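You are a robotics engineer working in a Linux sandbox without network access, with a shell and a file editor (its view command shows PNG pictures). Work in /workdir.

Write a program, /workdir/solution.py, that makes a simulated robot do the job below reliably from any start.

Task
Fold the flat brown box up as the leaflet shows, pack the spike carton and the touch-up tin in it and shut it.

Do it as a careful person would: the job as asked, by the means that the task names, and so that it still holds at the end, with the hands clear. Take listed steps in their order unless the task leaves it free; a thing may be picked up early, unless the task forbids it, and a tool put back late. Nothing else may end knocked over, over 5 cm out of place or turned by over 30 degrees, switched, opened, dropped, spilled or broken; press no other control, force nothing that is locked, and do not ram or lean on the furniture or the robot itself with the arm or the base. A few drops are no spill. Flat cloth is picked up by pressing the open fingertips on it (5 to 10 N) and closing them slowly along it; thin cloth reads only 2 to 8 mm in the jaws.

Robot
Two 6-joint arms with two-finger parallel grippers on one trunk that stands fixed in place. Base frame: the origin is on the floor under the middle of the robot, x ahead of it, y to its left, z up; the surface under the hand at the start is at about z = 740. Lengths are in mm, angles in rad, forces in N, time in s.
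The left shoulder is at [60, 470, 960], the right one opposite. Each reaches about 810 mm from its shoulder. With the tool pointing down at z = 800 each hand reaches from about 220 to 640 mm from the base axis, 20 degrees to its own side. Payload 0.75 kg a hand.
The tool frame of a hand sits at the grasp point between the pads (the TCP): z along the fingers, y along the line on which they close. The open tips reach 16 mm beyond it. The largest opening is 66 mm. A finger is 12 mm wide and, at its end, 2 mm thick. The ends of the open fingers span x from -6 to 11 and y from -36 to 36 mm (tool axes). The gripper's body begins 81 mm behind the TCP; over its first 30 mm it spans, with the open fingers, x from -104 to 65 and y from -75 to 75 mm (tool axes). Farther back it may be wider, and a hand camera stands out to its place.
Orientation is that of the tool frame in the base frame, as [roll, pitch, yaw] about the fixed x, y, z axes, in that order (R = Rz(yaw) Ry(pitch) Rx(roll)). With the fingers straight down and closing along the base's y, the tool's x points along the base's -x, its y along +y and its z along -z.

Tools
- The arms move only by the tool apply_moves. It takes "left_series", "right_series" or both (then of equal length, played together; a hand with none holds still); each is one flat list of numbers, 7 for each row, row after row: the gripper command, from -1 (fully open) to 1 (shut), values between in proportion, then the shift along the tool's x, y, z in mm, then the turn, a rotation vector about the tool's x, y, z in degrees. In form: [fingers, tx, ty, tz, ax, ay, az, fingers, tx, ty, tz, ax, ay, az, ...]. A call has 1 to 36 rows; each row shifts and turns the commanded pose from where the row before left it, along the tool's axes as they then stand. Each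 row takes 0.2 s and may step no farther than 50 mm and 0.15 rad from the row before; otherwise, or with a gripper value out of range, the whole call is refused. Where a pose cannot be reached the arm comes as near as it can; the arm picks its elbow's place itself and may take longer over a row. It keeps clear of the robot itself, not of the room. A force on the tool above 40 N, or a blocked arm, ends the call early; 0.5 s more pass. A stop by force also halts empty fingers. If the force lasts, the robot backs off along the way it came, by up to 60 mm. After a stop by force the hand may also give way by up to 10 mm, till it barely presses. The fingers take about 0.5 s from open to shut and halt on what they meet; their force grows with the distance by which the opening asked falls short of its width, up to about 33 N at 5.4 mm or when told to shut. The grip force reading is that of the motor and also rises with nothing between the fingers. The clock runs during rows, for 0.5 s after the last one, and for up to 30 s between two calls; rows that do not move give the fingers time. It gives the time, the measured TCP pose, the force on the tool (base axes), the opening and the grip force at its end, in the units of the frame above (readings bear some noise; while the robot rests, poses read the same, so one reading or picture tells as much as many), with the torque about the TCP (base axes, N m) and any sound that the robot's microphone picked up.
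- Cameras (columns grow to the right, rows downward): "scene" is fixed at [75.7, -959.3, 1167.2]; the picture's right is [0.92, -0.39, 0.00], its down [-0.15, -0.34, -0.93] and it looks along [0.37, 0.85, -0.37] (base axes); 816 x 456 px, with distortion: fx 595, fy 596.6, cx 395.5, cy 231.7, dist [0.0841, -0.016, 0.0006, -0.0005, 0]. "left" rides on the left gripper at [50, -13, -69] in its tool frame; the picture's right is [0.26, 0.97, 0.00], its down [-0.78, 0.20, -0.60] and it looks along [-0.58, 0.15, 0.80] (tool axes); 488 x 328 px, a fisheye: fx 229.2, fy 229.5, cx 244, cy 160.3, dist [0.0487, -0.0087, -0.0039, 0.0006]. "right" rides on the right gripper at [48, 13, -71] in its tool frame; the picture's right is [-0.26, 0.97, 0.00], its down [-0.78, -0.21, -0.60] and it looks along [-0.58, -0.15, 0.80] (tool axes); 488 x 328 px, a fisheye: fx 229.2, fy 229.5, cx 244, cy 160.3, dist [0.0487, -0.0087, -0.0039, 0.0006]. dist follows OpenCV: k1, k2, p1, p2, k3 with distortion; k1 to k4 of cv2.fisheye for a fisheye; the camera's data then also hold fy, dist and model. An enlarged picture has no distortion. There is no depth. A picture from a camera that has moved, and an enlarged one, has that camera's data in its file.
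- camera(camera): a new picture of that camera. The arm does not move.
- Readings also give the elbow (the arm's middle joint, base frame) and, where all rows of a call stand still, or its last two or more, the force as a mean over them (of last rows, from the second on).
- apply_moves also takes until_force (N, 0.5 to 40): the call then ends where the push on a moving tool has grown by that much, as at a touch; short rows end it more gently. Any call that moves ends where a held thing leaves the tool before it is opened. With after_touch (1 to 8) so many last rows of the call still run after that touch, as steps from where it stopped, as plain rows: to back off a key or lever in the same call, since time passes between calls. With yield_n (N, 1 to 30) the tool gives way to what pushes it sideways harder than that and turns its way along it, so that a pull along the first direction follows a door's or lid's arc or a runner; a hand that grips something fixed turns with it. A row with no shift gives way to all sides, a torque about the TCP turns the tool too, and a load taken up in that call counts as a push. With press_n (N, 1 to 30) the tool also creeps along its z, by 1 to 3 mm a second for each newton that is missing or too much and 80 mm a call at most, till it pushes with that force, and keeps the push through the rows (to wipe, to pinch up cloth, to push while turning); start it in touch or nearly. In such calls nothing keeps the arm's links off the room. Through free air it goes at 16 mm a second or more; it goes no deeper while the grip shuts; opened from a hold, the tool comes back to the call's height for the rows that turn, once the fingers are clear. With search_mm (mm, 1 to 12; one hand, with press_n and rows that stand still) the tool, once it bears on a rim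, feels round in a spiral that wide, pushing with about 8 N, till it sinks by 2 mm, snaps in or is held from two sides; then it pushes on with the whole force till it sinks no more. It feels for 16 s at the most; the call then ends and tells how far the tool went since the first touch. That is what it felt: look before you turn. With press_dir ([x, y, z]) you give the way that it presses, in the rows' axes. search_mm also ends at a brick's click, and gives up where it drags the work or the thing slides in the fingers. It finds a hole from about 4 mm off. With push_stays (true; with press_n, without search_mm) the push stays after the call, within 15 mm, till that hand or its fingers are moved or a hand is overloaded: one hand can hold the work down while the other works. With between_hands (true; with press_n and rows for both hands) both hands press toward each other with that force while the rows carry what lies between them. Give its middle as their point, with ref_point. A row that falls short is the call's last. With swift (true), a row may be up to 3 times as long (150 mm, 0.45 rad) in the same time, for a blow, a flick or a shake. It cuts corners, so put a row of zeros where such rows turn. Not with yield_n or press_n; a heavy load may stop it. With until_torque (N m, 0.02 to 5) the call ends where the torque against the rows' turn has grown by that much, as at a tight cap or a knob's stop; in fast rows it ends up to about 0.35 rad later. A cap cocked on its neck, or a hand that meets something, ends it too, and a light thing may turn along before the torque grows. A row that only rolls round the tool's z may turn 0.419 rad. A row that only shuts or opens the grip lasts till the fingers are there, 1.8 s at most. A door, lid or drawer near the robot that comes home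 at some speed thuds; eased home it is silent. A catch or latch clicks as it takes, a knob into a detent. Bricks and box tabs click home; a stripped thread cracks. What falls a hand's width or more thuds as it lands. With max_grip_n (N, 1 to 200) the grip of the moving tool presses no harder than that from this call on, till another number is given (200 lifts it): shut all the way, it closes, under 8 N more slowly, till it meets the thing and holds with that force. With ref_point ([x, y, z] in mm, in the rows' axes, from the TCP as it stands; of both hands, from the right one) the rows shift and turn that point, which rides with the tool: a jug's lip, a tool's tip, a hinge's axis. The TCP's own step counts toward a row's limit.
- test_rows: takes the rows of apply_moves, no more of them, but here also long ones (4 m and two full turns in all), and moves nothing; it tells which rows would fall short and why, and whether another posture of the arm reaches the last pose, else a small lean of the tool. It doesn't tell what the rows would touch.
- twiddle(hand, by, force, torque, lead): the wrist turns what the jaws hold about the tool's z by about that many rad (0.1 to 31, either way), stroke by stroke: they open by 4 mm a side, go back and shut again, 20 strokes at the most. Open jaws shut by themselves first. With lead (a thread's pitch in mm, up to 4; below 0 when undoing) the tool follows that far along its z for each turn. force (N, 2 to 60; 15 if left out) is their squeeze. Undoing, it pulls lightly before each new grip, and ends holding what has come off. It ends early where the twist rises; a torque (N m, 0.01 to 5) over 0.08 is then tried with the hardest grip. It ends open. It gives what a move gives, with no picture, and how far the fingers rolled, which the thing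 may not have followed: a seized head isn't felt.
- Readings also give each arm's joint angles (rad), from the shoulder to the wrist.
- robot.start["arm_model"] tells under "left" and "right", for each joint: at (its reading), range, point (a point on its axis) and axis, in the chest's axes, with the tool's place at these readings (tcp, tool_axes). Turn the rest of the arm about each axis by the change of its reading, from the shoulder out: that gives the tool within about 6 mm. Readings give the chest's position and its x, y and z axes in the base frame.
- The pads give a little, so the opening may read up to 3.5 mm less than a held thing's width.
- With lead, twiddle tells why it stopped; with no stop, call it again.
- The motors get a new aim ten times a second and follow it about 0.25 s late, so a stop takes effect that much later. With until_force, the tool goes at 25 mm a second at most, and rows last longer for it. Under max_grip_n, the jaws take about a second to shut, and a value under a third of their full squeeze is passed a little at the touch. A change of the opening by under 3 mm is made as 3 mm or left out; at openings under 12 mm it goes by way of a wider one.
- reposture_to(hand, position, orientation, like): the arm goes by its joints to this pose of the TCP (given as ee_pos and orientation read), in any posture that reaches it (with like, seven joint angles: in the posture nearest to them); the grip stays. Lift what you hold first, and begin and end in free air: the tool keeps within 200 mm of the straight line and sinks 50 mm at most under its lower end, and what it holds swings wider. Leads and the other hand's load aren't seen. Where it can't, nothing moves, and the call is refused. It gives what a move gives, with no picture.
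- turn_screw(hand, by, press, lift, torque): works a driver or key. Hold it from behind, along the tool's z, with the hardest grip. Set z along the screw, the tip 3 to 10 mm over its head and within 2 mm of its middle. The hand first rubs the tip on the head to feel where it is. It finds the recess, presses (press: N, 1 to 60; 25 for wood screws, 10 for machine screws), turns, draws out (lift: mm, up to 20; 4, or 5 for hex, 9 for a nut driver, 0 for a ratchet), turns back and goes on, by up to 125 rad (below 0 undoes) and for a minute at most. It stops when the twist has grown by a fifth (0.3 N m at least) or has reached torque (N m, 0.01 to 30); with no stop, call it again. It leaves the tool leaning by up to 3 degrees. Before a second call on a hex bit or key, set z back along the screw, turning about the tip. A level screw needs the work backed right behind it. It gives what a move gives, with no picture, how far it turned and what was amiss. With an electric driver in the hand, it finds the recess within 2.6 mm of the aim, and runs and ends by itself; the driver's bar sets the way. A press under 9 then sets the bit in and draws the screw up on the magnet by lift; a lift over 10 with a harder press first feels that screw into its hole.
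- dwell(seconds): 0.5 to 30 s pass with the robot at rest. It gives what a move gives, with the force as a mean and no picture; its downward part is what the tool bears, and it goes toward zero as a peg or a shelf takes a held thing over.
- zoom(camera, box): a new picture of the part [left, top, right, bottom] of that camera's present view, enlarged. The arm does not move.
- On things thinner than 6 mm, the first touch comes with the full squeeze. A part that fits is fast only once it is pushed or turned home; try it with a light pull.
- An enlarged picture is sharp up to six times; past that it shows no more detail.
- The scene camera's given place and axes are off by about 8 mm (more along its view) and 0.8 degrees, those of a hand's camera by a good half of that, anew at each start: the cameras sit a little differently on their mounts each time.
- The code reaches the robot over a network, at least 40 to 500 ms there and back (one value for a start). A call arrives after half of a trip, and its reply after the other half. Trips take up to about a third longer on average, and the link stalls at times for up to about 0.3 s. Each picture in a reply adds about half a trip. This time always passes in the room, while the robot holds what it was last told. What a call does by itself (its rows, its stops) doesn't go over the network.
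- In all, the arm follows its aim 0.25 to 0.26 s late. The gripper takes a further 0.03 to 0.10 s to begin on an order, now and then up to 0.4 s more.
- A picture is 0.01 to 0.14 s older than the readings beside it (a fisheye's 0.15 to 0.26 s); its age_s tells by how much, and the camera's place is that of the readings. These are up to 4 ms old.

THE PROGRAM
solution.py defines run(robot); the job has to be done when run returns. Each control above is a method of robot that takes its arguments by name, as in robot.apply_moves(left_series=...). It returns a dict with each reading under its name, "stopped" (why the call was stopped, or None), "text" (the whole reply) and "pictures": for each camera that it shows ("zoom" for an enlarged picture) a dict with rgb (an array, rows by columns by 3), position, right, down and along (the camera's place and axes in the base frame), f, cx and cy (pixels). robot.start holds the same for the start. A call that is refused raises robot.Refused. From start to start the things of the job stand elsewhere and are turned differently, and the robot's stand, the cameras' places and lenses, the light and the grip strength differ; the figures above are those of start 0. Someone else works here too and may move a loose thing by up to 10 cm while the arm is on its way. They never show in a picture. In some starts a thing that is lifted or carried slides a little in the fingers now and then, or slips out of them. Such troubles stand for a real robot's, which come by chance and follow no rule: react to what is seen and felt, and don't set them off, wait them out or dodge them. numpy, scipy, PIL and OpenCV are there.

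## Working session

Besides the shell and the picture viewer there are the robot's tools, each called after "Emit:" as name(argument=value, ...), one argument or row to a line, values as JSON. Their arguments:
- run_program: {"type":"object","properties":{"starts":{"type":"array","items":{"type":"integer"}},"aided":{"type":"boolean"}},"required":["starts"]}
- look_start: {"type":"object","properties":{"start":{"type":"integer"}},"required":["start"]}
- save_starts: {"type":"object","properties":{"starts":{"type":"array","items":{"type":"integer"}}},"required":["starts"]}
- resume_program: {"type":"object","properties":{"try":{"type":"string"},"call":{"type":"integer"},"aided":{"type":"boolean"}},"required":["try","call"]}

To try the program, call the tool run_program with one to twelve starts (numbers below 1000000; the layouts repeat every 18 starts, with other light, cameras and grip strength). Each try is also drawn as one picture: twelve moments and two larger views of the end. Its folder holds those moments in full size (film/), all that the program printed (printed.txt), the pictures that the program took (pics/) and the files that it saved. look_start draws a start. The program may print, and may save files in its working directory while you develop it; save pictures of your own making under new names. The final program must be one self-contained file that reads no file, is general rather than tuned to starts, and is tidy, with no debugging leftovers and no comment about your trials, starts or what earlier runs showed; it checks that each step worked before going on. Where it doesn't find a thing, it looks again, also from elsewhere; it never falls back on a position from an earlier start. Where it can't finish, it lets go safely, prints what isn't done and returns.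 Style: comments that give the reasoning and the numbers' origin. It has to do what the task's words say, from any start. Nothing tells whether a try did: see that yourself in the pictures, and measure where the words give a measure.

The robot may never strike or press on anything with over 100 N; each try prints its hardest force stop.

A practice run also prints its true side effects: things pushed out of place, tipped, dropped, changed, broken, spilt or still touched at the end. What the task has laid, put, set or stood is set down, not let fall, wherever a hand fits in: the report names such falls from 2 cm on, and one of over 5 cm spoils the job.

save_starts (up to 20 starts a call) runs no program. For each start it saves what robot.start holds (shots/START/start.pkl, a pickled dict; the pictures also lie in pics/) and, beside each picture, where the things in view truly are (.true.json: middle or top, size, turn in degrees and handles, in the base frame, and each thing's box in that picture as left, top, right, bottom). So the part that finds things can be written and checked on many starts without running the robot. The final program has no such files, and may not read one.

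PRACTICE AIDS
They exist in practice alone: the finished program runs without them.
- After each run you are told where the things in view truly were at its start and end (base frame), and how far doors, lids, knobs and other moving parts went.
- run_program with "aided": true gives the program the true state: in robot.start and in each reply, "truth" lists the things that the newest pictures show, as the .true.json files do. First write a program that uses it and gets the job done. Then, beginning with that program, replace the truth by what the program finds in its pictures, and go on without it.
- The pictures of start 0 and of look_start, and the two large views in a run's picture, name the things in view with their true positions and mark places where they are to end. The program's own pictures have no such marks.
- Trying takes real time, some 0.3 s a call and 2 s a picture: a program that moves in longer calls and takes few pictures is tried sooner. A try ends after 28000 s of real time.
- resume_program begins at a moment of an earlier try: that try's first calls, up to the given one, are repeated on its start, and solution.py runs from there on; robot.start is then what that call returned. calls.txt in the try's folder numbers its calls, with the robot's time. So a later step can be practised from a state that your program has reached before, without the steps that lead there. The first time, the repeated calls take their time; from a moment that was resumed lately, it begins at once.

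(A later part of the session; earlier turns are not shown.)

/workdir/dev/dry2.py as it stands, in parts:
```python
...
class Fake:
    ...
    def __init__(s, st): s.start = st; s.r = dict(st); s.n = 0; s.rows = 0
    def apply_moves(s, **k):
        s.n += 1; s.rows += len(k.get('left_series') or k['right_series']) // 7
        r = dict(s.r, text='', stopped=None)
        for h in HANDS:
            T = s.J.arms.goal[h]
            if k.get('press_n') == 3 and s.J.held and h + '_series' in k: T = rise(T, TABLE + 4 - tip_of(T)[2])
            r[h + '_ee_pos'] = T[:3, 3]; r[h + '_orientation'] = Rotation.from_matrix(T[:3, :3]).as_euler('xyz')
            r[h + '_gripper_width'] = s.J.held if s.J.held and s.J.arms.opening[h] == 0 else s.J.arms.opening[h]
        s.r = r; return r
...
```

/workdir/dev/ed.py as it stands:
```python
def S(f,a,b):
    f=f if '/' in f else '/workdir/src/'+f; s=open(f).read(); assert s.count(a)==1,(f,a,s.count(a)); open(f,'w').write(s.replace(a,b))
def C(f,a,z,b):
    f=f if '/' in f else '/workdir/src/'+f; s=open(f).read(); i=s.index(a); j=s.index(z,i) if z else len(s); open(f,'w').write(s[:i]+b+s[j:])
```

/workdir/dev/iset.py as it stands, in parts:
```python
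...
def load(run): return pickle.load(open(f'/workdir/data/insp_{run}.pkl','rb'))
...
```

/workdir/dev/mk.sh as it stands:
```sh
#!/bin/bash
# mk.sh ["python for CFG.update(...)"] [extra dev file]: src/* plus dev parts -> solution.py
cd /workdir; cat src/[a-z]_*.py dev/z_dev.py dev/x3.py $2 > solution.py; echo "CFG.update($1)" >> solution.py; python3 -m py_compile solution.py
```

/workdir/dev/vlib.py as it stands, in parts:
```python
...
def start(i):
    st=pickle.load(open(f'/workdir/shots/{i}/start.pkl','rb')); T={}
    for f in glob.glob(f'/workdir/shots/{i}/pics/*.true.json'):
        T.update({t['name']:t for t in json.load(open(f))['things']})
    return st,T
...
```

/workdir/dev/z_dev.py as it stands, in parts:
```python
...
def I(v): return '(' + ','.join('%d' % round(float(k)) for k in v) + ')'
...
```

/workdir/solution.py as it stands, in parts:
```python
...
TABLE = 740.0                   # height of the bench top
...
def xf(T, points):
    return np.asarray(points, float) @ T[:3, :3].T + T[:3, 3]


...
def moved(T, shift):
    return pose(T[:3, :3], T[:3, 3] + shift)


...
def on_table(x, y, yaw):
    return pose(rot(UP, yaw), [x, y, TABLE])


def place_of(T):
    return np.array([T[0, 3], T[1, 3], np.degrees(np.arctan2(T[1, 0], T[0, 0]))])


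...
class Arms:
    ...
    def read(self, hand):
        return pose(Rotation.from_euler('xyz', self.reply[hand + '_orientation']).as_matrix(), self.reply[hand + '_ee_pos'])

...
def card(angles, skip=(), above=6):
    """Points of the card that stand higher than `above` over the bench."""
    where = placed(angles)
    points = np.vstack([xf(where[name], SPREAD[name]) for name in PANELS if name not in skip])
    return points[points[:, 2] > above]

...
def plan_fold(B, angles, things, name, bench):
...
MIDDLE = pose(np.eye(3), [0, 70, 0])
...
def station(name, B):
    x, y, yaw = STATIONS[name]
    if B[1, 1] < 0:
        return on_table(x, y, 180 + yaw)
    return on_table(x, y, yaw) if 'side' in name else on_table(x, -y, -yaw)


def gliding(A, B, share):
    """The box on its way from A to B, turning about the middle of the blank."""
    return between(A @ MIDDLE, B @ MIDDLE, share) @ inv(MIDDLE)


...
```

```bash
cd /workdir; cat src/h_items.py; cat src/d_blank.py
```

```text
# ---------------------------------------------------------------- the bench and the things on it

# Where the hands look from at first. Fingertip (left hand; the right one mirrors it), way and angle of
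# the lean, and the line on which the jaws close.
SURVEY = [(np.array([400, 330, 230]), np.array([0, 1]), 16, np.array([1, 0, 0])),
          (np.array([370, 150, 260]), np.array([-1, 0]), 12, np.array([0, 1, 0])),
          (np.array([350, 120, 170]), np.array([0, -1]), 20, np.array([0, 1, 0]))]
SHIFTS = (0, 0, 0), (50, 15, -10), (-45, 45, 0)     # of these places, to look again from elsewhere
# An item's frame lies under its middle; the jaws close along its y. Sizes as measured in pictures.
CARTON, TIN = 'spike carton', 'touch-up tin'
ITEM_WIDTH, ITEM_HEIGHT = {CARTON: 50.0, TIN: 54.0}, 20.5
ITEM_POINTS = {CARTON: spread(whole([(47.5, -25), (47.5, 25)]), 12) + 18 * UP,
               TIN: spread([27 * np.array(cs(a)) for a in range(0, 360, 30)], 14) + 18 * UP}
BENCH_X, BENCH_Y = np.arange(180, 760, 5.0), np.arange(-560, 480, 5.0)
BENCH_CELLS = np.stack(np.meshgrid(BENCH_X, BENCH_Y, indexing='ij'), -1)


def on_bench(chart, points):
    """What a chart of the bench says at these points."""
    return pick(chart, (points[..., [1, 0]] - [BENCH_Y[0], BENCH_X[0]]) / 5)


def from_above(views, xs, ys, height, layers):
    """Some layers of the views, laid on a level plane and averaged, and how well each cell was seen."""
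    grid = np.stack(np.meshgrid(xs, ys, [TABLE + height], indexing='ij'), -1)[:, :, 0]
    total, weight = 0, 1e-9
    for view in views:
        uv, ray = view.project(grid), grid - view.T[:3, 3]
        # Near, steep views count most: they are sharp, and tall things hide little in them.
        w = pick(view.known, uv) * (ray[..., 2] / dot(ray, ray) * 300) ** 4 * (ray @ view.T[:3, 2] > 0)
        total, weight = total + pick(np.dstack(layers(view)), uv).reshape(*w.shape, -1) * w[..., None], weight + w
    return total / weight[..., None], weight


def item_marks(name, x, y):
    """The tests for an item at these points of its frame: (layer, where it is high, where it is low)."""
    if name == TIN:
        r = np.hypot(x, y)
        return [(0, r < 21, (r > 22) & (r < 30))]
    top, near = (abs(x) < 47.5) & (abs(y) < 25), (abs(x) < 56) & (abs(y) < 33)
    stripe = top & (y > 9)
    return [(0, stripe, near & ~stripe & (y > 0)), (1, top & ~stripe, near & ~top | stripe)]


def find_item(views, name, xs, ys, yaws):
    """The best place for an item on this grid, and how well it fits. The tin's lid is blue; the
    carton is white with a blue stripe along one side."""
    step = xs[1] - xs[0]
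    pad = step * np.arange(1, int(66 / step))
    wide = [np.r_[v[0] - pad[::-1], v, v[-1] + pad] for v in (xs, ys)]
    layers = lambda view: [np.clip(-view.tint / 0.6 - 0.3, 0, 1), np.clip(view.light / 0.5, -1.5, 1)]
    picture = from_above(views, *wide, ITEM_HEIGHT, layers)[0].astype(np.float32)
    u, v = np.meshgrid(*[np.r_[-pad[::-1], 0, pad]] * 2, indexing='ij')
    best = -1.0, None
    for yaw in yaws if name == CARTON else [0]:
        c, s = cs(yaw)
        scores = [cv2.matchTemplate(np.ascontiguousarray(picture[..., layer]), np.float32(high / high.sum() - low / low.sum()), cv2.TM_CCORR)
                  for layer, high, low in item_marks(name, c * u + s * v, c * v - s * u)]
        score = np.prod(np.clip(scores, 0, 1), 0) ** (1 / len(scores))
        i, j = np.unravel_index(score.argmax(), score.shape)
        best = max(best, (score[i, j], (xs[i], ys[j], yaw)), key=lambda entry: entry[0])
    return best


def locate_item(views, name, near=None, within=0):
    """The pose of an item, looked for near a place or all over the bench; None if it does not show."""
    xs, ys = (np.arange(190, 700, 4.0), np.arange(-540, 460, 4.0)) if near is None else (v + np.arange(-within, within + 1, 4.0) for v in near[:2])
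    x, y, yaw = find_item(views, name, xs, ys, range(0, 360, 10))[1]
    fine = np.arange(-6, 6.1, 1.0)
    score, place = find_item(views, name, x + fine, y + fine, yaw + 1.5 * fine)
    return on_table(*place) if score > 0.5 else None       # a whole item scores 0.6 to 0.9, other things 0.4 at most


def bare(view):
    """The pixels that look like bench, grey and even, and those far enough from the robot's outline to tell."""
    contrast = cv2.morphologyEx(cv2.GaussianBlur(view.light, (0, 0), 1.0), cv2.MORPH_GRADIENT, np.ones((5, 5), np.uint8))
    tells = cv2.erode(view.known, np.ones((9, 9), np.uint8))
    return [tells * ((abs(view.tint) < 0.35) & (view.light > -0.5) & (contrast < 0.13)), tells]


def bench_map(views, covered):
    """For each cell its distance from the rim of the free bench, and points of the fixtures at that rim.

    covered: points of the box and the items, under which the bench is free too."""
    share, weight = from_above(views, BENCH_X, BENCH_Y, 0, bare)
    free, weight = np.uint8(share[..., 0] > 0.5 * share[..., 1]), weight * share[..., 1]
    for x, y, z in covered:
        cv2.circle(free, (round((y - BENCH_Y[0]) / 5), round((x - BENCH_X[0]) / 5)), 4 if z < TABLE + 6 else 6, 1, -1)
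    _, labels, stats, _ = cv2.connectedComponentsWithStats(cv2.morphologyEx(free, cv2.MORPH_OPEN, np.ones((7, 7), np.uint8)))
    free = binary_fill_holes(labels == 1 + stats[1:, cv2.CC_STAT_AREA].argmax())
    # Beyond the bench's left end is air. The leaflet and the rack stand at the back; neither is tall at its foot.
    end = BENCH_Y[free[(BENCH_X > 300) & (BENCH_X < 550)].mean(0) > 0.5].max()
    x, y = np.meshgrid(BENCH_X, BENCH_Y, indexing='ij')
    depth = 5 * distance_transform_edt(~free) * ((x > 450) & (y < end - 30) & (weight > 1e-2))
    fixtures = [np.c_[x[ring], y[ring], np.full(ring.sum(), TABLE + z)][::3]
                for z, inside in ((30, 10), (95, 35)) for ring in [(depth >= inside) & (depth < inside + 5)]]
    return np.float32(5 * distance_transform_edt(np.pad(free, 1))[1:-1, 1:-1]), np.vstack(fixtures)

# ---------------------------------------------------------------- the box
# Box frame: origin under the middle of the floor, y toward the lid, z up. The outlines are those of
# the flat blank, measured in rectified pictures; the card is 3 mm thick and bends about its middle.

CARD = 3.0
HALF_W, HALF_D, WALL = 86.5, 81.5, 53.0         # floor's half width and half depth, walls' height
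LID_AT, FLAP_AT, WING_AT = 134.6, 287.5, 82.0   # creases of lid, flap and wings
EAR_AT = 78.3


def mirrored(outline):
    return [(-x, y) for x, y in outline][::-1]


def whole(half):
    return half + mirrored(half)


def make_panels():
    """name: (parent, point on the crease, direction away from the crease, outline)"""
    panels = {
        'floor': (None, (0, HALF_D), (0, -1), whole([(HALF_W, -HALF_D), (HALF_W, HALF_D)])),
        'front': ('floor', (0, -HALF_D), (0, -1), whole([(HALF_W, -134.6), (HALF_W, -HALF_D)])),
        'top': ('front', (0, -134.6), (0, -1), whole([(81.5, -141.5), (81.5, -134.6)])),
        'inner': ('top', (0, -141.5), (0, -1), whole([(79.5, -191), (81.5, -141.5)])),
        'back': (None, (0, HALF_D), (0, 1), whole([(HALF_W, HALF_D), (HALF_W, LID_AT)])),
        'lid': ('back', (0, LID_AT), (0, 1), whole([(82.5, LID_AT), (82.5, FLAP_AT)])),
        'flap': ('lid', (0, FLAP_AT), (0, 1), whole([(78, FLAP_AT), (66, 333.5)]))}
    side = [(HALF_W, -EAR_AT), (139.5, -EAR_AT), (139.5, EAR_AT), (HALF_W, EAR_AT)]
    ear = [(89, EAR_AT), (137, EAR_AT), (137, 118), (127, 136.5), (89, 136.5)]
    wing = [(WING_AT, 141), (92, 142), (104, 151), (114, 163), (128.5, 190), (128.5, 264), (WING_AT, 281)]
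    for sign, tag, flip in ((1, '+', list), (-1, '-', mirrored)):
        panels['side' + tag] = ('floor', (sign * HALF_W, 0), (sign, 0), flip(side))
        panels['front ear' + tag] = ('side' + tag, (sign * 113, -EAR_AT), (0, -1), flip([(x, -y) for x, y in ear]))
        panels['back ear' + tag] = ('side' + tag, (sign * 113, EAR_AT), (0, 1), flip(ear))
        panels['wing' + tag] = ('lid', (sign * WING_AT, 227), (sign, 0), flip(wing))
    return panels


PANELS = make_panels()


def placed(angles):
    """Where each panel's flat coordinates lie in the box frame at these fold angles.

    The floor and the back wall share a crease that lies on the bench; their angles count from the bench."""
    out = {None: np.eye(4)}
    for name, (parent, crease, away, _) in PANELS.items():
        out[name] = out[parent]
        if angles.get(name):
            out[name] = out[parent] @ about(np.array([*crease, CARD / 2]), rot([away[1], -away[0], 0], angles[name]))
    return out


def rim(outline, step):
    """Points along an outline, each with the outline's direction there."""
    corners = np.array(outline, float)
    points, ways = [], []
    for a, b in zip(corners, np.roll(corners, -1, 0)):
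        n = int(np.linalg.norm(b - a) / step) + 1
        points += [a + (b - a) * (i + 0.5) / n for i in range(n)]
        ways += [unit(b - a)] * n
    return np.pad(points, ((0, 0), (0, 1))), np.pad(ways, ((0, 0), (0, 1)))


def spread(outline, step):
    """Points all over a panel, in the middle of the card."""
    corners = np.array(outline, np.float32)
    (x0, y0), (x1, y1) = corners.min(0), corners.max(0)
    inner = [(x, y) for x in np.arange(x0 + step, x1 - step / 2, step) for y in np.arange(y0 + step, y1 - step / 2, step)
             if cv2.pointPolygonTest(corners, (x, y), False) > 0]
    flat = np.vstack([corners, rim(outline, step)[0][:, :2], np.reshape(inner, (-1, 2))])
    return np.c_[flat, np.full(len(flat), CARD / 2)]


SPREAD = {name: spread(panel[3], 12) for name, panel in PANELS.items()}
RIM, RIM_WAY = np.concatenate([rim(panel[3], 6) for panel in PANELS.values()], 1)
RIM_PANEL = np.concatenate([[k] * len(rim(panel[3], 6)[0]) for k, panel in enumerate(PANELS.values())])
RINGS = [np.pad(np.vstack([np.linspace(a, b, int(np.hypot(*np.subtract(a, b)) / 15) + 2)[:-1]
                           for a, b in zip(panel[3], panel[3][1:] + panel[3][:1])]), ((0, 0), (0, 1)))
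         for panel in PANELS.values()]


def posed(B, angles):
    """The poses of all panels in the base frame, as an array."""
    where = placed(angles)
    return B @ np.array([where[name] for name in PANELS])


def lying(where, panels, flat):
    """Where these flat points of these panels lie."""
    return np.einsum('nij,nj->ni', where[panels, :3, :3], flat) + where[panels, :3, 3]


def card(angles, skip=(), above=6):
    """Points of the card that stand higher than `above` over the bench."""
    where = placed(angles)
    points = np.vstack([xf(where[name], SPREAD[name]) for name in PANELS if name not in skip])
    return points[points[:, 2] > above]
```

View /workdir/runs/091_start1004/film.png

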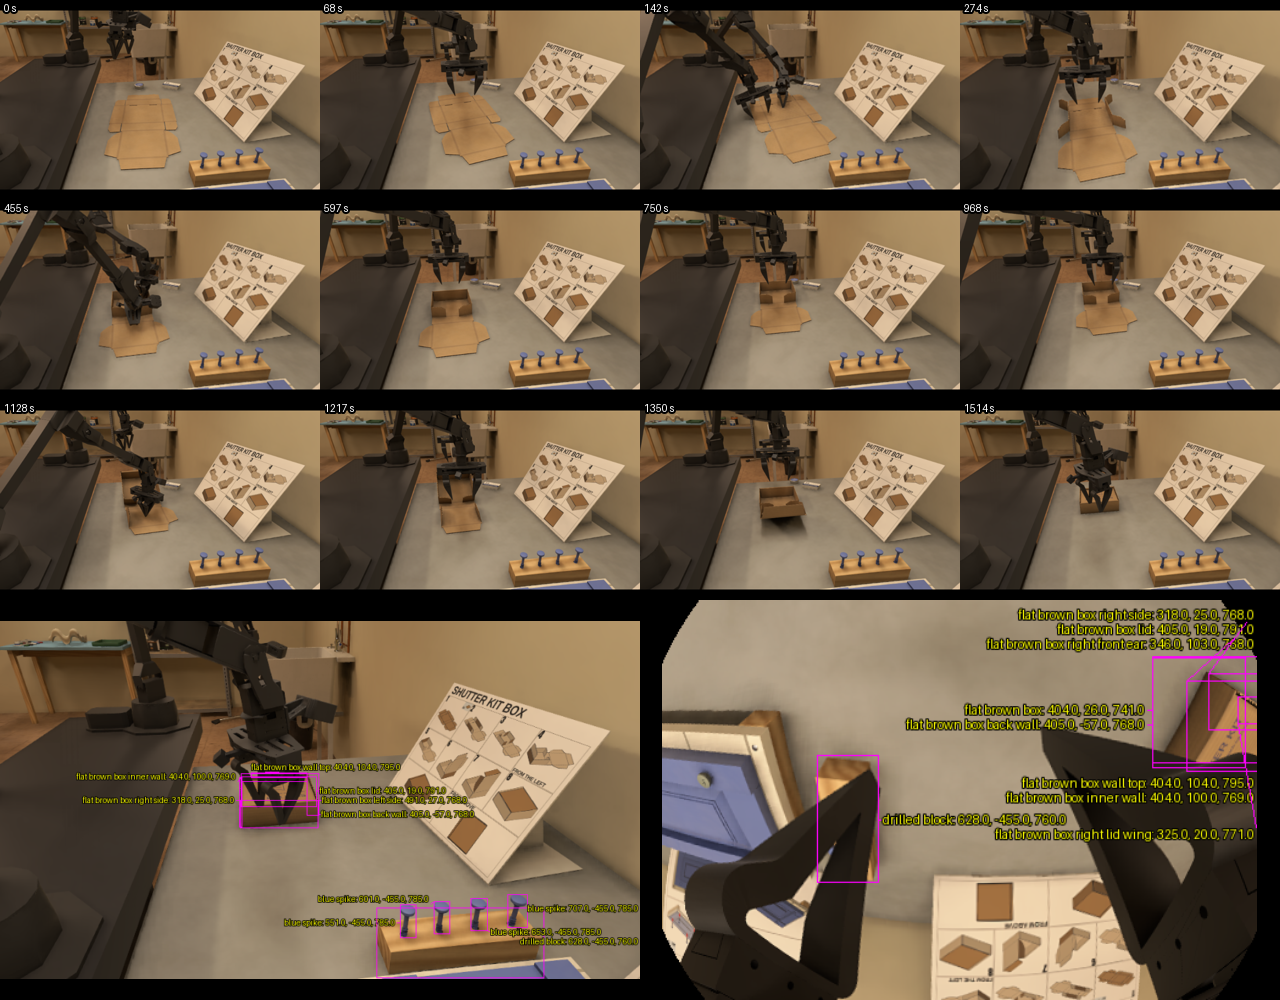

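```bash
cd /workdir; ls runs/091_start1004/pics | grep scene.png | tr '\n' ' '; echo; cat dev/vw.py; grep -h "look all.*\[T=" runs/089_*/log.txt runs/087_*/log.txt | grep "L=" | sed -E 's/.*\[(T=[0-9]+).*\| /\1 | /' | tr '\n' ';'
```

```text
000_scene.png 011_scene.png 040_scene.png 056_scene.png 084_scene.png 089_scene.png 122_scene.png 128_scene.png 142_scene.png 172_scene.png 191_scene.png 210_scene.png 228_scene.png 234_scene.png 247_scene.png 265_scene.png 287_scene.png 333_scene.png 349_scene.png 355_scene.png 368_scene.png 374_scene.png 387_scene.png 415_scene.png 443_scene.png 471_scene.png 499_scene.png 527_scene.png 555_scene.png 561_scene.png 574_scene.png 602_scene.png 627_scene.png 639_scene.png 654_scene.png 724_scene.png 
"""vw.py RUN n,n,... [layer]: pictures of these calls"""
exec(open('/workdir/dev/off2.py').read())
R=Run(sys.argv[1]); want=list(map(int,sys.argv[2].split(','))); ims=[]
for s in R.shots:
    if s['n'] in want:
        im=np.ascontiguousarray(s['picture']['rgb'][...,::-1])
        if s['name']=='scene':
            S,st=R.sight(s['n']); v=R.view(s,S); u,w=v.project(np.array([*s['place'][:2],760])).astype(int)
            u=np.clip(u-150,0,816-300); w=np.clip(w-110,0,456-200); im=np.ascontiguousarray(im[w:w+200,u:u+300])
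        im=cv2.resize(im,(560,376),interpolation=cv2.INTER_CUBIC); cv2.putText(im,'%d %s'%(s['n'],s['name']),(3,14),0,0.5,(0,255,255),1); ims.append(im)
mont(ims,'/tmp/m.png',int(sys.argv[3]) if len(sys.argv)>3 else 3,560 if len(sys.argv)<4 else 1680//int(sys.argv[3]))
T=36 | T=36;T=34 | T=35;T=35 | T=36;T=36 | be+=84 be-=84 T=37;T=36 | T=36;T=35 | be+=84 be-=84 T=36;T=36 | T=36;T=34 | T=35;T=35 | T=36;T=35 | T=35;T=36 | be+=84 be-=84 T=37;T=36 | T=37;T=34 | T=35;T=36 | be-=84 T=36;T=35 | T=36;T=34 | T=35;T=35 | be+=84 be-=84 T=36;T=36 | be+=85 be-=85 T=36;T=36 | be+=84 be-=85 T=36;T=35 | T=36;T=36 | be+=85 be-=84 T=37;T=35 | T=35;T=35 | T=36;T=35 | T=36;
```

```bash
cd /workdir; python3 - <<'P'
import cv2,glob,numpy as np
d='runs/091_start1004/pics/'
ims=[]
for n in (387,415,443,471,499,527):
    im=cv2.imread(d+f'{n:03d}_scene.png'); im=cv2.resize(im[110:340,230:560],(495,345),interpolation=cv2.INTER_CUBIC); cv2.putText(im,str(n),(3,14),0,0.5,(0,255,255),1); ims.append(im)
cv2.imwrite('/tmp/m.png',np.vstack([np.hstack(ims[:3]),np.hstack(ims[3:])]))
P
ls runs/091_start1004/pics | grep png | awk -F_ '$1>=385 && $1<=445' | tr '\n' ' '; sed -n 355,420p runs/091_start1004/calls.txt | tr '\n' ';' | sed 's/apply_moves/m/g'
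```

```text
385_left.png 386_right.png 387_scene.png 389_left.png 390_right.png 413_left.png 414_right.png 415_scene.png 417_left.png 418_right.png 441_left.png 442_right.png 443_scene.png 445_left.png 355 702.4 s m;356 704.0 s m;357 706.2 s m;358 708.8 s m;359 711.4 s m;360 714.0 s m;361 716.6 s m;362 719.2 s m;363 721.9 s m;364 725.9 s m;365 728.5 s m;366 731.3 s m;367 733.9 s m;368 735.9 s m;369 737.1 s m;370 739.1 s m;371 740.7 s m;372 743.3 s m;373 749.0 s m;374 749.3 s camera;375 749.8 s camera;376 750.2 s camera;377 764.7 s m;378 765.0 s camera;379 765.5 s camera;380 768.2 s m;381 770.4 s m;382 773.6 s m;383 775.2 s m;384 777.4 s m;385 780.0 s m;386 782.6 s m;387 785.3 s m;388 787.9 s m;389 790.5 s m;390 793.1 s m;391 797.1 s m;392 799.8 s m;393 802.4 s m;394 805.0 s m;395 807.0 s m;396 808.2 s m;397 810.2 s m;398 811.8 s m;399 814.5 s m;400 820.4 s m;401 820.6 s camera;402 821.1 s camera;403 821.5 s camera;404 835.6 s m;405 835.9 s camera;406 836.4 s camera;407 839.0 s m;408 841.2 s m;409 844.4 s m;410 846.0 s m;411 848.2 s m;412 850.8 s m;413 853.5 s m;414 856.1 s m;415 858.7 s m;416 861.3 s m;417 863.9 s m;418 867.9 s m;419 870.5 s m;420 873.1 s m;
```

View /tmp/m.png

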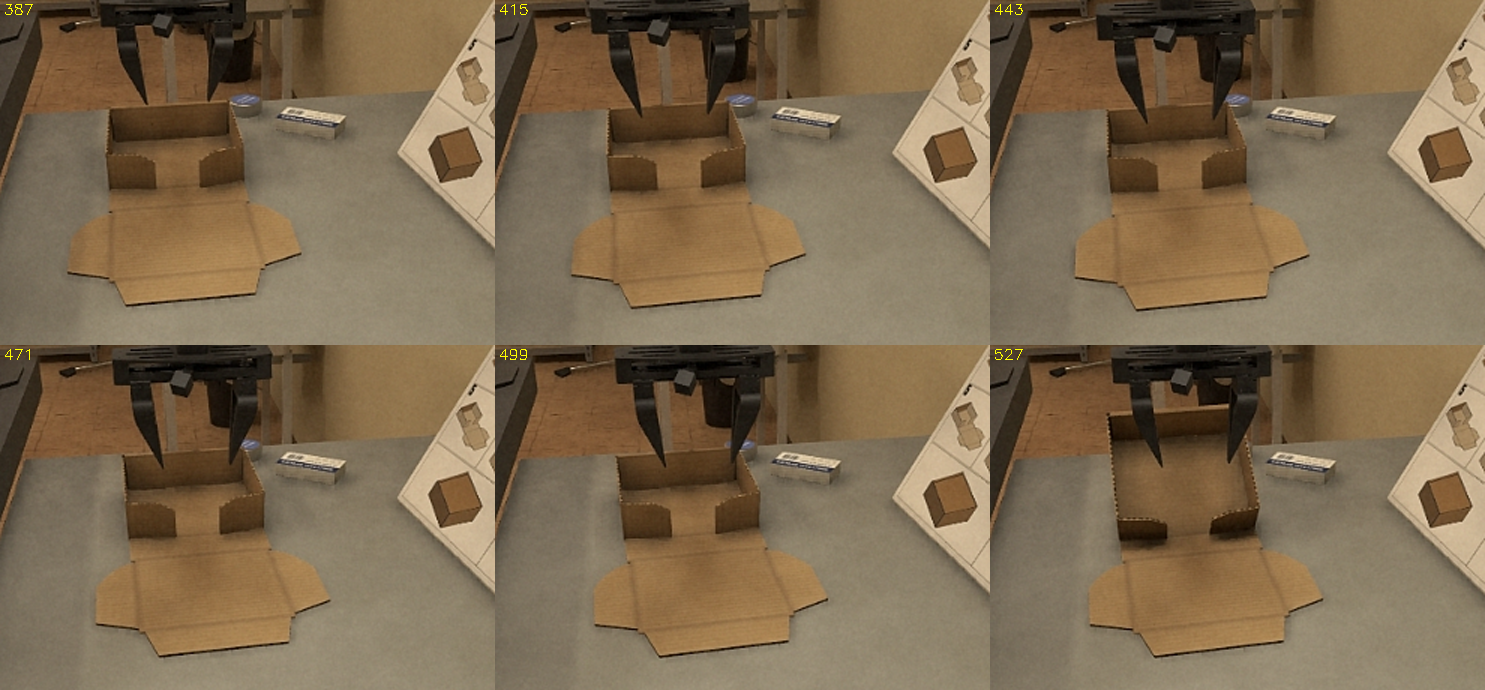

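```bash
cd /workdir; dev/mk.sh ""; cat > /tmp/blk.py <<'P'
import pickle,glob,sys,re
import numpy as np
exec(open('/workdir/solution.py').read())
seen={}
for d in sorted(glob.glob('runs/08[3-9]_*')):
    try: st=pickle.load(open(d+'/states.pkl','rb')); rec=pickle.load(open(d+'/rec.pkl','rb'))
    except Exception: continue
    L=int(re.search(r'start(\d+)',d)[1])%18
    if L in seen or min(st)>20: continue
    ts=[st[n]['T']['drilled block'] for n in sorted(st) if 'drilled block' in st[n]['T']]
    if not ts: continue
    t=ts[0]; c=np.array(t['centre'][:2]); sz=t['size']; half=np.array([sz[1],sz[0]])/2
    pts=card({},above=-9)
    worst=(999,)
    for r in rec:
        if r['place'] is None or r['angles'] is None or r['angles'].get('back',0)>5: continue
        p=xf(on_table(*r['place']),card(r['angles'],above=-9))[:,:2]
        q=abs(p-c)-half; dist=np.linalg.norm(np.maximum(q,0),axis=1)+np.minimum(q.max(1),0)
        worst=min(worst,(round(dist.min()),r['n'],I(r['place'])))
    fx=st[min(st)]['job']['fixtures']; fx=fx[fx[:,2]<TABLE+40]; near=fx[np.linalg.norm(fx[:,:2]-(c-half*[1,-1]),axis=1).argmin()] if len(fx) else None
    seen[L]=1; print(L,d,c,sz,worst,'corner',c-half*[1,-1],'nearest fixture pt',near)
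P
python3 /tmp/blk.py | sort -n
```

```text
0 runs/083_start18 [ 578. -555.] [56.0, 210.0, 40.0] (18, 1, '(348,-198,-157)') corner [ 473. -527.] nearest fixture pt [ 525. -525.  770.]
1 runs/087_start55 [ 628. -555.] [56.0, 210.0, 40.0] (171, 1, '(442,-162,-18)') corner [ 523. -527.] nearest fixture pt [ 615. -510.  770.]
2 runs/083_start2 [ 578. -505.] [56.0, 210.0, 40.0] (92, 1, '(415,-198,19)') corner [ 473. -477.] nearest fixture pt [ 480. -480.  770.]
3 runs/083_start21 [ 578. -405.] [56.0, 210.0, 40.0] (-3, 56, '(391,-57,-170)') corner [ 473. -377.] nearest fixture pt [ 480. -380.  770.]
4 runs/084_start40 [ 578. -405.] [56.0, 210.0, 40.0] (86, 95, '(367,-111,7)') corner [ 473. -377.] nearest fixture pt [ 475. -370.  770.]
5 runs/084_start41 [ 578. -505.] [56.0, 210.0, 40.0] (27, 1, '(474,-116,-177)') corner [ 473. -477.] nearest fixture pt [ 475. -480.  770.]
6 runs/083_start6 [ 628. -455.] [56.0, 210.0, 40.0] (152, 59, '(366,-105,7)') corner [ 523. -427.] nearest fixture pt [ 530. -425.  770.]
7 runs/083_start7 [ 628. -455.] [56.0, 210.0, 40.0] (53, 66, '(446,-46,177)') corner [ 523. -427.] nearest fixture pt [ 530. -435.  770.]
8 runs/087_start62 [ 578. -605.] [56.0, 210.0, 40.0] (117, 1, '(413,-267,44)') corner [ 473. -577.] nearest fixture pt [ 710. -315.  770.]
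9 runs/083_start9 [ 578. -505.] [56.0, 210.0, 40.0] (36, 1, '(413,-128,-146)') corner [ 473. -477.] nearest fixture pt [ 480. -485.  770.]
10 runs/087_start64 [ 678. -505.] [56.0, 210.0, 40.0] (50, 1, '(515,-238,2)') corner [ 573. -477.] nearest fixture pt [ 575. -480.  770.]
11 runs/083_start11 [ 578. -505.] [56.0, 210.0, 40.0] (138, 1, '(312,-172,7)') corner [ 473. -477.] nearest fixture pt [ 480. -475.  770.]
12 runs/083_start12 [ 578. -505.] [56.0, 210.0, 40.0] (51, 84, '(357,-104,-173)') corner [ 473. -477.] nearest fixture pt [ 480. -480.  770.]
13 runs/085_start31 [ 678. -605.] [56.0, 210.0, 40.0] (54, 1, '(497,-245,162)') corner [ 573. -577.] nearest fixture pt [ 720. -560.  770.]
14 runs/084_start50 [ 628. -455.] [56.0, 210.0, 40.0] (39, 91, '(382,-77,-171)') corner [ 523. -427.] nearest fixture pt [ 530. -435.  770.]
15 runs/083_start15 [ 628. -555.] [56.0, 210.0, 40.0] (122, 122, '(357,-102,-175)') corner [ 523. -527.] nearest fixture pt [ 550. -520.  770.]
16 runs/083_start16 [ 628. -555.] [56.0, 210.0, 40.0] (78, 1, '(546,-244,30)') corner [ 523. -527.] nearest fixture pt [ 540. -515.  770.]
17 runs/083_start17 [ 628. -605.] [56.0, 210.0, 40.0] (64, 40, '(482,-187,169)') corner [ 523. -577.] nearest fixture pt [ 675. -280.  770.]
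```

```bash
cd /workdir; cat > /tmp/blk2.py <<'P'
import numpy as np
exec(open('/workdir/solution.py').read())
c=np.array([578,-405.]); half=np.array([105,28.]); pts=card({},above=-9)
def dist(P):
    q=abs(xf(P,pts)[:,:2]-c)-half; return (np.linalg.norm(np.maximum(q,0),axis=1)+np.minimum(q.max(1),0)).min()
A=on_table(442,9,196)
for B in on_table(357,-105,184), on_table(357,-85,184), on_table(357,-105,180),on_table(362,-100,186):
    print('end',round(dist(B)))
    print(' straight',[round(dist(gliding(A,B,s))) for s in np.linspace(0,1,11)])
    for name,f in (('y late s2',lambda s:s*s),('y late s3',lambda s:s**3)):
        def g(s):
            P=gliding(A,B,s); P[1,3]+= (gliding(A,B,f(s))@MIDDLE)[1,3]-(P@MIDDLE)[1,3]; return P
        print(' ',name,[round(dist(g(s))) for s in np.linspace(0,1,11)])
    W=on_table(*(place_of(B)+[0,place_of(A)[1]-place_of(B)[1],0]))
    print('  dogleg',[round(dist(gliding(A,W,s))) for s in np.linspace(0,1,5)],[round(dist(gliding(W,B,s))) for s in np.linspace(0,1,5)])
P
python3 /tmp/blk2.py
```

```text
end 4
 straight [47, 39, 31, 23, 14, 4, -6, -15, -6, 5, 4]
  y late s2 [47, 49, 49, 46, 41, 33, 21, 7, -4, 7, 4]
  y late s3 [47, 50, 53, 54, 52, 47, 38, 24, 4, 9, 4]
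  dogleg [47, 55, 60, 62, 64] [64, 40, 27, 21, 4]
end 17
 straight [47, 41, 35, 29, 21, 14, 6, -3, -5, 8, 17]
  y late s2 [47, 49, 50, 48, 44, 37, 28, 17, 2, 9, 17]
  y late s3 [47, 50, 53, 54, 53, 49, 42, 31, 14, 11, 17]
  dogleg [47, 55, 60, 62, 64] [64, 44, 29, 24, 17]
end 3
 straight [47, 40, 32, 23, 14, 3, -6, -4, 9, 11, 3]
  y late s2 [47, 50, 50, 47, 41, 32, 20, 4, 11, 19, 3]
  y late s3 [47, 51, 54, 54, 53, 47, 37, 21, 14, 25, 3]
  dogleg [47, 55, 60, 59, 72] [73, 55, 47, 30, 3]
end 0
 straight [47, 39, 32, 23, 15, 6, -3, -12, -17, -6, 0]
  y late s2 [47, 49, 49, 46, 41, 33, 23, 10, -5, -5, 0]
  y late s3 [47, 50, 52, 53, 51, 47, 38, 26, 8, -4, 0]
  dogleg [47, 54, 59, 62, 62] [62, 36, 12, 8, 0]
```

```bash
cd /workdir; cat > /tmp/blk3.py <<'P'
import numpy as np,pickle
exec(open('/workdir/solution.py').read())
st=pickle.load(open('runs/089_start75/states.pkl','rb'))[54]; job=st['job']
for y in (-105,-95,-85,-75,-65,-55):
  out=[]
  for x,yaw in ((357,184),(357,180),(347,184)):
    m,how=plan_fold(on_table(x,y,yaw),job['angles'],job['fixtures'],'side-',job['bench'])
    out.append((round(m),how and (how[0],I(how[1].origin[:2]),how[1].side,how[1].flip)))
  print(y,out)
P
python3 /tmp/blk3.py; grep -A2 "==== far side" runs/08[79]_*/log.txt | grep -c slide;  for f in runs/08[79]_*/log.txt; do awk '/==== far side/{f=1} f&&/plan m=/{print $3,$4,$5,$6,$7; exit}' $f; done | sort | uniq -c
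```

```text
-105 [(13, ('right', '(-86,36)', 24, -1)), (14, ('right', '(-86,36)', 24, -1)), (13, ('right', '(-86,36)', 24, -1))]
-95 [(13, ('right', '(-86,36)', 24, -1)), (14, ('right', '(-86,36)', 24, 1)), (13, ('right', '(-86,36)', 24, -1))]
-85 [(14, ('right', '(-86,36)', 24, 1)), (12, ('right', '(-86,36)', 24, 1)), (15, ('right', '(-86,36)', 24, 1))]
-75 [(12, ('right', '(-86,36)', 24, 1)), (10, ('right', '(-86,36)', 24, 1)), (13, ('right', '(-86,36)', 24, 1))]
-65 [(10, ('right', '(-86,36)', 24, 1)), (7, ('right', '(-86,36)', 24, 1)), (10, ('right', '(-86,36)', 24, 1))]
-55 [(7, ('right', '(-86,36)', 24, 1)), (5, ('right', '(-86,36)', 24, 1)), (8, ('right', '(-86,36)', 24, 1))]
23
     11 m=13 right along(-86,36) side24 flip-1
      8 m=13 right along(86,-36) side24 flip-1
      2 m=13 right along(86,0) side24 flip1
      1 m=14 right along(-86,0) side24 flip1
      2 m=14 right along(86,0) side24 flip1
```

```bash
cd /workdir; cat > /tmp/p.py <<'P'
exec(open('/workdir/dev/ed.py').read())
S('i_plan2','''def plan_slide(B,''','''def keeping_off(fixtures, B, angles, to):
    """The place `to`, or one up to 60 mm left of it if the card would brush the rack on its way there.

    The fixtures' points lie about 8 mm inside their true outline, and a slide strays by up to 10 mm."""
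    clear = lambda P: cdist(xf(P, card(angles, above=-9))[:, :2], fixtures[:, :2]).min(initial=18)
    ends = [moved(to, [0, shift, 0]) for shift in range(0, 61, 10)]
    return next((end for end in ends if all(clear(gliding(B, end, k / 10)) >= clear(B) for k in range(2, 11))), to)


def plan_slide(B,''')
S('k_job','''            to = station(where, self.B)
''','''            to = keeping_off(self.fixtures, self.B, self.angles, station(where, self.B))
''')
P
python3 /tmp/p.py; dev/mk.sh "stop='flap'"; cat > /tmp/blk4.py <<'P'
import pickle,glob,sys,re
import numpy as np
exec(open('/workdir/solution.py').read())
for d in sorted(glob.glob('runs/08[3-9]_*')):
    try: st=pickle.load(open(d+'/states.pkl','rb'))
    except Exception: continue
    out=[]
    for n in sorted(st):
        s=st[n]; w=s['what']; B=s['arms']['frame']
        where=w if 'side' in w else 'ears' if 'ear' in w or 'front' in w else 'lid' if w=='back wall' or 'wing' in w else 'flap' if w=='flap' else 'shut'
        to=station(where,B); e=keeping_off(s['job']['fixtures'],B,s['job']['angles'],to)
        if abs(e-to).max()>1 and (not out or out[-1][0]!=where): out.append((where,I(place_of(B)),round((e-to)[1,3])))
    if out: print(d,int(re.search(r'start(\d+)',d)[1])%18,out)
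P
python3 /tmp/blk4.py
```

```text
Traceback (most recent call last):
  File "/tmp/p.py", line 2, in <module>
    S('i_plan2','''def plan_slide(B,''','''def keeping_off(fixtures, B, angles, to):
    ~^^^^^^^^^^^^^^^^^^^^^^^^^^^^^^^^^^^^^^^^^^^^^^^^^^^^^^^^^^^^^^^^^^^^^^^^^^^^^^^
  File "<string>", line 2, in S
FileNotFoundError: [Errno 2] No such file or directory: '/workdir/src/i_plan2'
Traceback (most recent call last):
  File "/tmp/blk4.py", line 11, in <module>
    to=station(where,B); e=keeping_off(s['job']['fixtures'],B,s['job']['angles'],to)
                           ^^^^^^^^^^^
NameError: name 'keeping_off' is not defined
```

```bash
cd /workdir; cat dev/ed.py; sed -i "s/S('i_plan2'/S('i_plan2.py'/; s/S('k_job'/S('k_job.py'/" /tmp/p.py; python3 /tmp/p.py; dev/mk.sh "stop='flap'"; python3 /tmp/blk4.py
```

```text
def S(f,a,b):
    f=f if '/' in f else '/workdir/src/'+f; s=open(f).read(); assert s.count(a)==1,(f,a,s.count(a)); open(f,'w').write(s.replace(a,b))
def C(f,a,z,b):
    f=f if '/' in f else '/workdir/src/'+f; s=open(f).read(); i=s.index(a); j=s.index(z,i) if z else len(s); open(f,'w').write(s[:i]+b+s[j:])
runs/083_start21 3 [('near side', '(443,12,-163)', 30)]
runs/089_start75 3 [('near side', '(443,11,-163)', 30)]
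```

```bash
cd /workdir; sed -i 's/for shift in range(0, 61, 10)\]$/for shift in range(0, 121, 10)]/; s/or one up to 60 mm left of it/or one up to 120 mm left of it/' src/i_plan2.py; grep -n "range(0, 121" src/*.py; dev/mk.sh "stop='flap'"; python3 /tmp/blk4.py; cat > /tmp/blk5.py <<'P'
import pickle,time
exec(open('/workdir/solution.py').read())
s=pickle.load(open('runs/089_start75/states.pkl','rb'))[54]; B=s['arms']['frame']; job=s['job']
for k in range(3):
    t=time.time(); B=keeping_off(job['fixtures'],B,job['angles'],station('far side',B)); print(I(place_of(B)),time.time()-t)
P
python3 /tmp/blk5.py
```

```text
src/i_plan2.py:36:    ends = [moved(to, [0, shift, 0]) for shift in range(0, 121, 10)]
runs/083_start21 3 [('near side', '(443,12,-163)', 30), ('far side', '(446,15,-162)', 70)]
runs/089_start75 3 [('near side', '(443,11,-163)', 30), ('far side', '(447,13,-164)', 70)]
(357,-35,-176) 0.1843562126159668
(357,-75,-176) 0.11236953735351562
(357,-75,-176) 0.07905459403991699
```

```bash
cd /workdir; sed -i 's/min(initial=18)/min(initial=14)/; s/and a slide strays by up to 10 mm/and a slide strays by about 6 mm/' src/i_plan2.py; dev/mk.sh "stop='flap'"; python3 /tmp/blk5.py
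```

```text
(357,-45,-176) 0.07274007797241211
(357,-85,-176) 0.05006098747253418
(357,-85,-176) 0.03136706352233887
```

Emit:
run_program(
  starts=[1004,1011],
  aided=true,
)

```text
start 1004: the program ran to its end; ended at 911 s after 431 calls; force stops 1, the hardest at 40 N; side effects: none; picture: runs/092_start1004/film.png
truly, at the start (base frame, mm): flat brown box middle [418.0, -67.0, 742.0], turned 175.0 degrees; spike carton middle [605.0, 207.0, 750.0], turned 147.0 degrees; flat brown box inside top [418.0, -69.0, 743.0], turned 175.0 degrees; touch-up tin middle [421.0, 228.0, 750.0], turned -140.0 degrees; flat brown box inner wall middle [433.0, 100.0, 742.0], turned to 0.0 degrees (shut 90.0, open 0.0); flat brown box wall top middle [431.0, 70.0, 742.0], turned to -0.0 degrees (shut 90.0, open 0.0); flat brown box right front ear middle [315.0, 50.0, 742.0], turned to -0.0 degrees (shut 90.0, open 0.0); flat brown box front wall middle [428.0, 41.0, 742.0], turned to 0.0 degrees (shut 90.0, open 0.0); flat brown box right back ear middle [296.0, -164.0, 742.0], turned to -0.0 degrees (shut 90.0, open 0.0); flat brown box right side middle [306.0, -57.0, 742.0], turned to -0.0 degrees (shut 90.0, open 0.0); flat brown box back wall middle [409.0, -175.0, 742.0], turned to -0.1 degrees (shut 90.0, open 0.0); flat brown box left front ear middle [541.0, 30.0, 742.0], turned to -0.0 degrees (shut 90.0, open 0.0); flat brown box right lid wing middle [298.0, -272.0, 741.0], turned to -0.0 degrees (shut 90.0, open 0.0); flat brown box lid middle [400.0, -278.0, 741.0], turned to 0.1 degrees (shut 90.0, open 0.0); flat brown box left back ear middle [522.0, -184.0, 742.0], turned to -0.0 degrees (shut 90.0, open 0.0); flat brown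 box left side middle [531.0, -77.0, 742.0], turned to -0.0 degrees (shut 90.0, open 0.0)
truly, at the end (base frame, mm): flat brown box middle [395.0, 114.0, 787.0], turned -180.0 degrees; spike carton middle [605.0, 207.0, 750.0], turned 147.0 degrees; flat brown box inside top [395.0, 112.0, 787.0], turned -180.0 degrees; touch-up tin middle [520.0, 293.0, 750.0], turned -140.0 degrees; flat brown box wall top middle [395.0, 150.0, 875.0], turned to 77.8 degrees (shut 90.0, open 0.0); flat brown box inner wall middle [395.0, 161.0, 852.0], turned to 101.2 degrees (shut 90.0, open 0.0); flat brown box front wall middle [395.0, 167.0, 854.0], turned to 89.6 degrees (shut 90.0, open 0.0); flat brown box right side middle [308.0, 99.0, 809.0], turned to 88.7 degrees (shut 90.0, open 0.0); flat brown box left side middle [482.0, 100.0, 809.0], turned to 88.6 degrees (shut 90.0, open 0.0); flat brown box lid flap middle [396.0, -182.0, 742.0], turned to 0.2 degrees (shut 90.0, open 0.0); flat brown box right back ear middle [338.0, 31.0, 764.0], turned to 83.7 degrees (shut 90.0, open 0.0); flat brown box left back ear middle [454.0, 31.0, 764.0], turned to 83.6 degrees (shut 90.0, open 0.0); flat brown box back wall middle [396.0, 19.0, 742.0], turned to 33.7 degrees (shut 90.0, open 0.0); flat brown box left lid wing middle [474.0, -87.0, 762.0], turned to 100.4 degrees (shut 90.0, open 0.0); flat brown box right lid wing middle [317.0, -87.0, 762.0], turned to 99.4 degrees (shut 90.0, open 0.0); flat brown box lid middle [396.0, -84.0, 742.0], turned to -0.2 degrees (shut 90.0, open 0.0)
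truly, parts that move: flat brown box inner wall turns from 90 (shut) to 0 (open) degrees: 0 at the start, 0 to 109.5 on the way, 101.2 at the end; flat brown box wall top turns from 90 (shut) to 0 (open) degrees: -0 at the start, -0.1 to 96.7 on the way, 77.8 at the end; flat brown box right front ear turns from 90 (shut) to 0 (open) degrees: -0 at the start, -77.6 to 139.2 on the way, 89.6 at the end; flat brown box front wall turns from 90 (shut) to 0 (open) degrees: 0 at the start, -0.1 to 91.8 on the way, 89.6 at the end; flat brown box right back ear turns from 90 (shut) to 0 (open) degrees: -0 at the start, -77.6 to 140.4 on the way, 83.7 at the end; flat brown box right side turns from 90 (shut) to 0 (open) degrees: -0 at the start, -0 to 160.8 on the way, 88.7 at the end; flat brown box back wall turns from 90 (shut) to 0 (open) degrees: -0.1 at the start, -1.6 to 86.2 on the way, 33.7 at the end; flat brown box left front ear turns from 90 (shut) to 0 (open) degrees: -0 at the start, -78.9 to 138.6 on the way, 89.6 at the end

start 1011: the program ran to its end; ended at 877 s after 404 calls; force stops 0; side effects: none; picture: runs/092_start1011/film.png
truly, at the start (base frame, mm): flat brown box middle [442.0, 9.0, 742.0], turned -164.0 degrees; spike carton middle [620.0, 271.0, 750.0], turned 24.0 degrees; flat brown box inside top [442.0, 8.0, 743.0], turned -164.0 degrees; touch-up tin middle [347.0, 264.0, 750.0], turned 120.0 degrees; flat brown box right side middle [333.0, -23.0, 742.0], turned to -0.0 degrees (shut 90.0, open 0.0); flat brown box right back ear middle [364.0, -126.0, 742.0], turned to -0.0 degrees (shut 90.0, open 0.0); flat brown box inner wall middle [395.0, 170.0, 742.0], turned to 0.0 degrees (shut 90.0, open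 0.0); flat brown box back wall middle [473.0, -94.0, 742.0], turned to -0.1 degrees (shut 90.0, open 0.0); flat brown box wall top middle [403.0, 142.0, 742.0], turned to -0.0 degrees (shut 90.0, open 0.0); flat brown box right front ear middle [303.0, 81.0, 742.0], turned to -0.0 degrees (shut 90.0, open 0.0); flat brown box front wall middle [411.0, 113.0, 742.0], turned to 0.0 degrees (shut 90.0, open 0.0); flat brown box right lid wing middle [404.0, -225.0, 741.0], turned to -0.0 degrees (shut 90.0, open 0.0); flat brown box lid middle [502.0, -193.0, 741.0], turned to 0.1 degrees (shut 90.0, open 0.0); flat brown box left front ear middle [520.0, 144.0, 742.0], turned to -0.0 degrees (shut 90.0, open 0.0); flat brown box left side middle [551.0, 41.0, 742.0], turned to -0.0 degrees (shut 90.0, open 0.0); flat brown box left back ear middle [581.0, -62.0, 742.0], turned to -0.0 degrees (shut 90.0, open 0.0)
truly, at the end (base frame, mm): flat brown box middle [401.0, 109.0, 788.0], turned 180.0 degrees; spike carton middle [620.0, 271.0, 750.0], turned 24.0 degrees; flat brown box inside top [401.0, 107.0, 788.0], turned 180.0 degrees; touch-up tin middle [351.0, 306.0, 750.0], turned 119.0 degrees; flat brown box wall top middle [401.0, 144.0, 876.0], turned to 80.3 degrees (shut 90.0, open 0.0); flat brown box inner wall middle [401.0, 155.0, 853.0], turned to 98.9 degrees (shut 90.0, open 0.0); flat brown box front wall middle [401.0, 162.0, 856.0], turned to 89.5 degrees (shut 90.0, open 0.0); flat brown box right side middle [314.0, 95.0, 810.0], turned to 88.8 degrees (shut 90.0, open 0.0); flat brown box left side middle [488.0, 93.0, 810.0], turned to 88.7 degrees (shut 90.0, open 0.0); flat brown box lid flap middle [399.0, -186.0, 742.0], turned to 0.4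 degrees (shut 90.0, open 0.0); flat brown box right back ear middle [342.0, 27.0, 764.0], turned to 84.0 degrees (shut 90.0, open 0.0); flat brown box left back ear middle [458.0, 26.0, 764.0], turned to 83.9 degrees (shut 90.0, open 0.0); blue spike middle [501.0, -405.0, 785.0], turned -90.0 degrees; flat brown box back wall middle [400.0, 15.0, 742.0], turned to 34.5 degrees (shut 90.0, open 0.0); flat brown box left lid wing middle [478.0, -92.0, 762.0], turned to 100.0 degrees (shut 90.0, open 0.0); flat brown box right lid wing middle [321.0, -91.0, 762.0], turned to 99.3 degrees (shut 90.0, open 0.0)
truly, parts that move: flat brown box right side turns from 90 (shut) to 0 (open) degrees: -0 at the start, -0 to 160.7 on the way, 88.8 at the end; flat brown box right back ear turns from 90 (shut) to 0 (open) degrees: -0 at the start, -77.2 to 141 on the way, 84 at the end; flat brown box inner wall turns from 90 (shut) to 0 (open) degrees: 0 at the start, -1.2 to 109.8 on the way, 98.9 at the end; flat brown box back wall turns from 90 (shut) to 0 (open) degrees: -0.1 at the start, -1.6 to 86.9 on the way, 34.5 at the end; flat brown box wall top turns from 90 (shut) to 0 (open) degrees: -0 at the start, -1.1 to 98.6 on the way, 80.3 at the end; flat brown box right front ear turns from 90 (shut) to 0 (open) degrees: -0 at the start, -77.3 to 138.5 on the way, 89.6 at the end; flat brown box front wall turns from 90 (shut) to 0 (open) degrees: 0 at the start, -0.4 to 91.5 on the way, 89.5 at the end; flat brown box right lid wing turns from 90 (shut) to 0 (open) degrees: -0 at the start, -0 to 172 on the way, 99.3 at the end
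```

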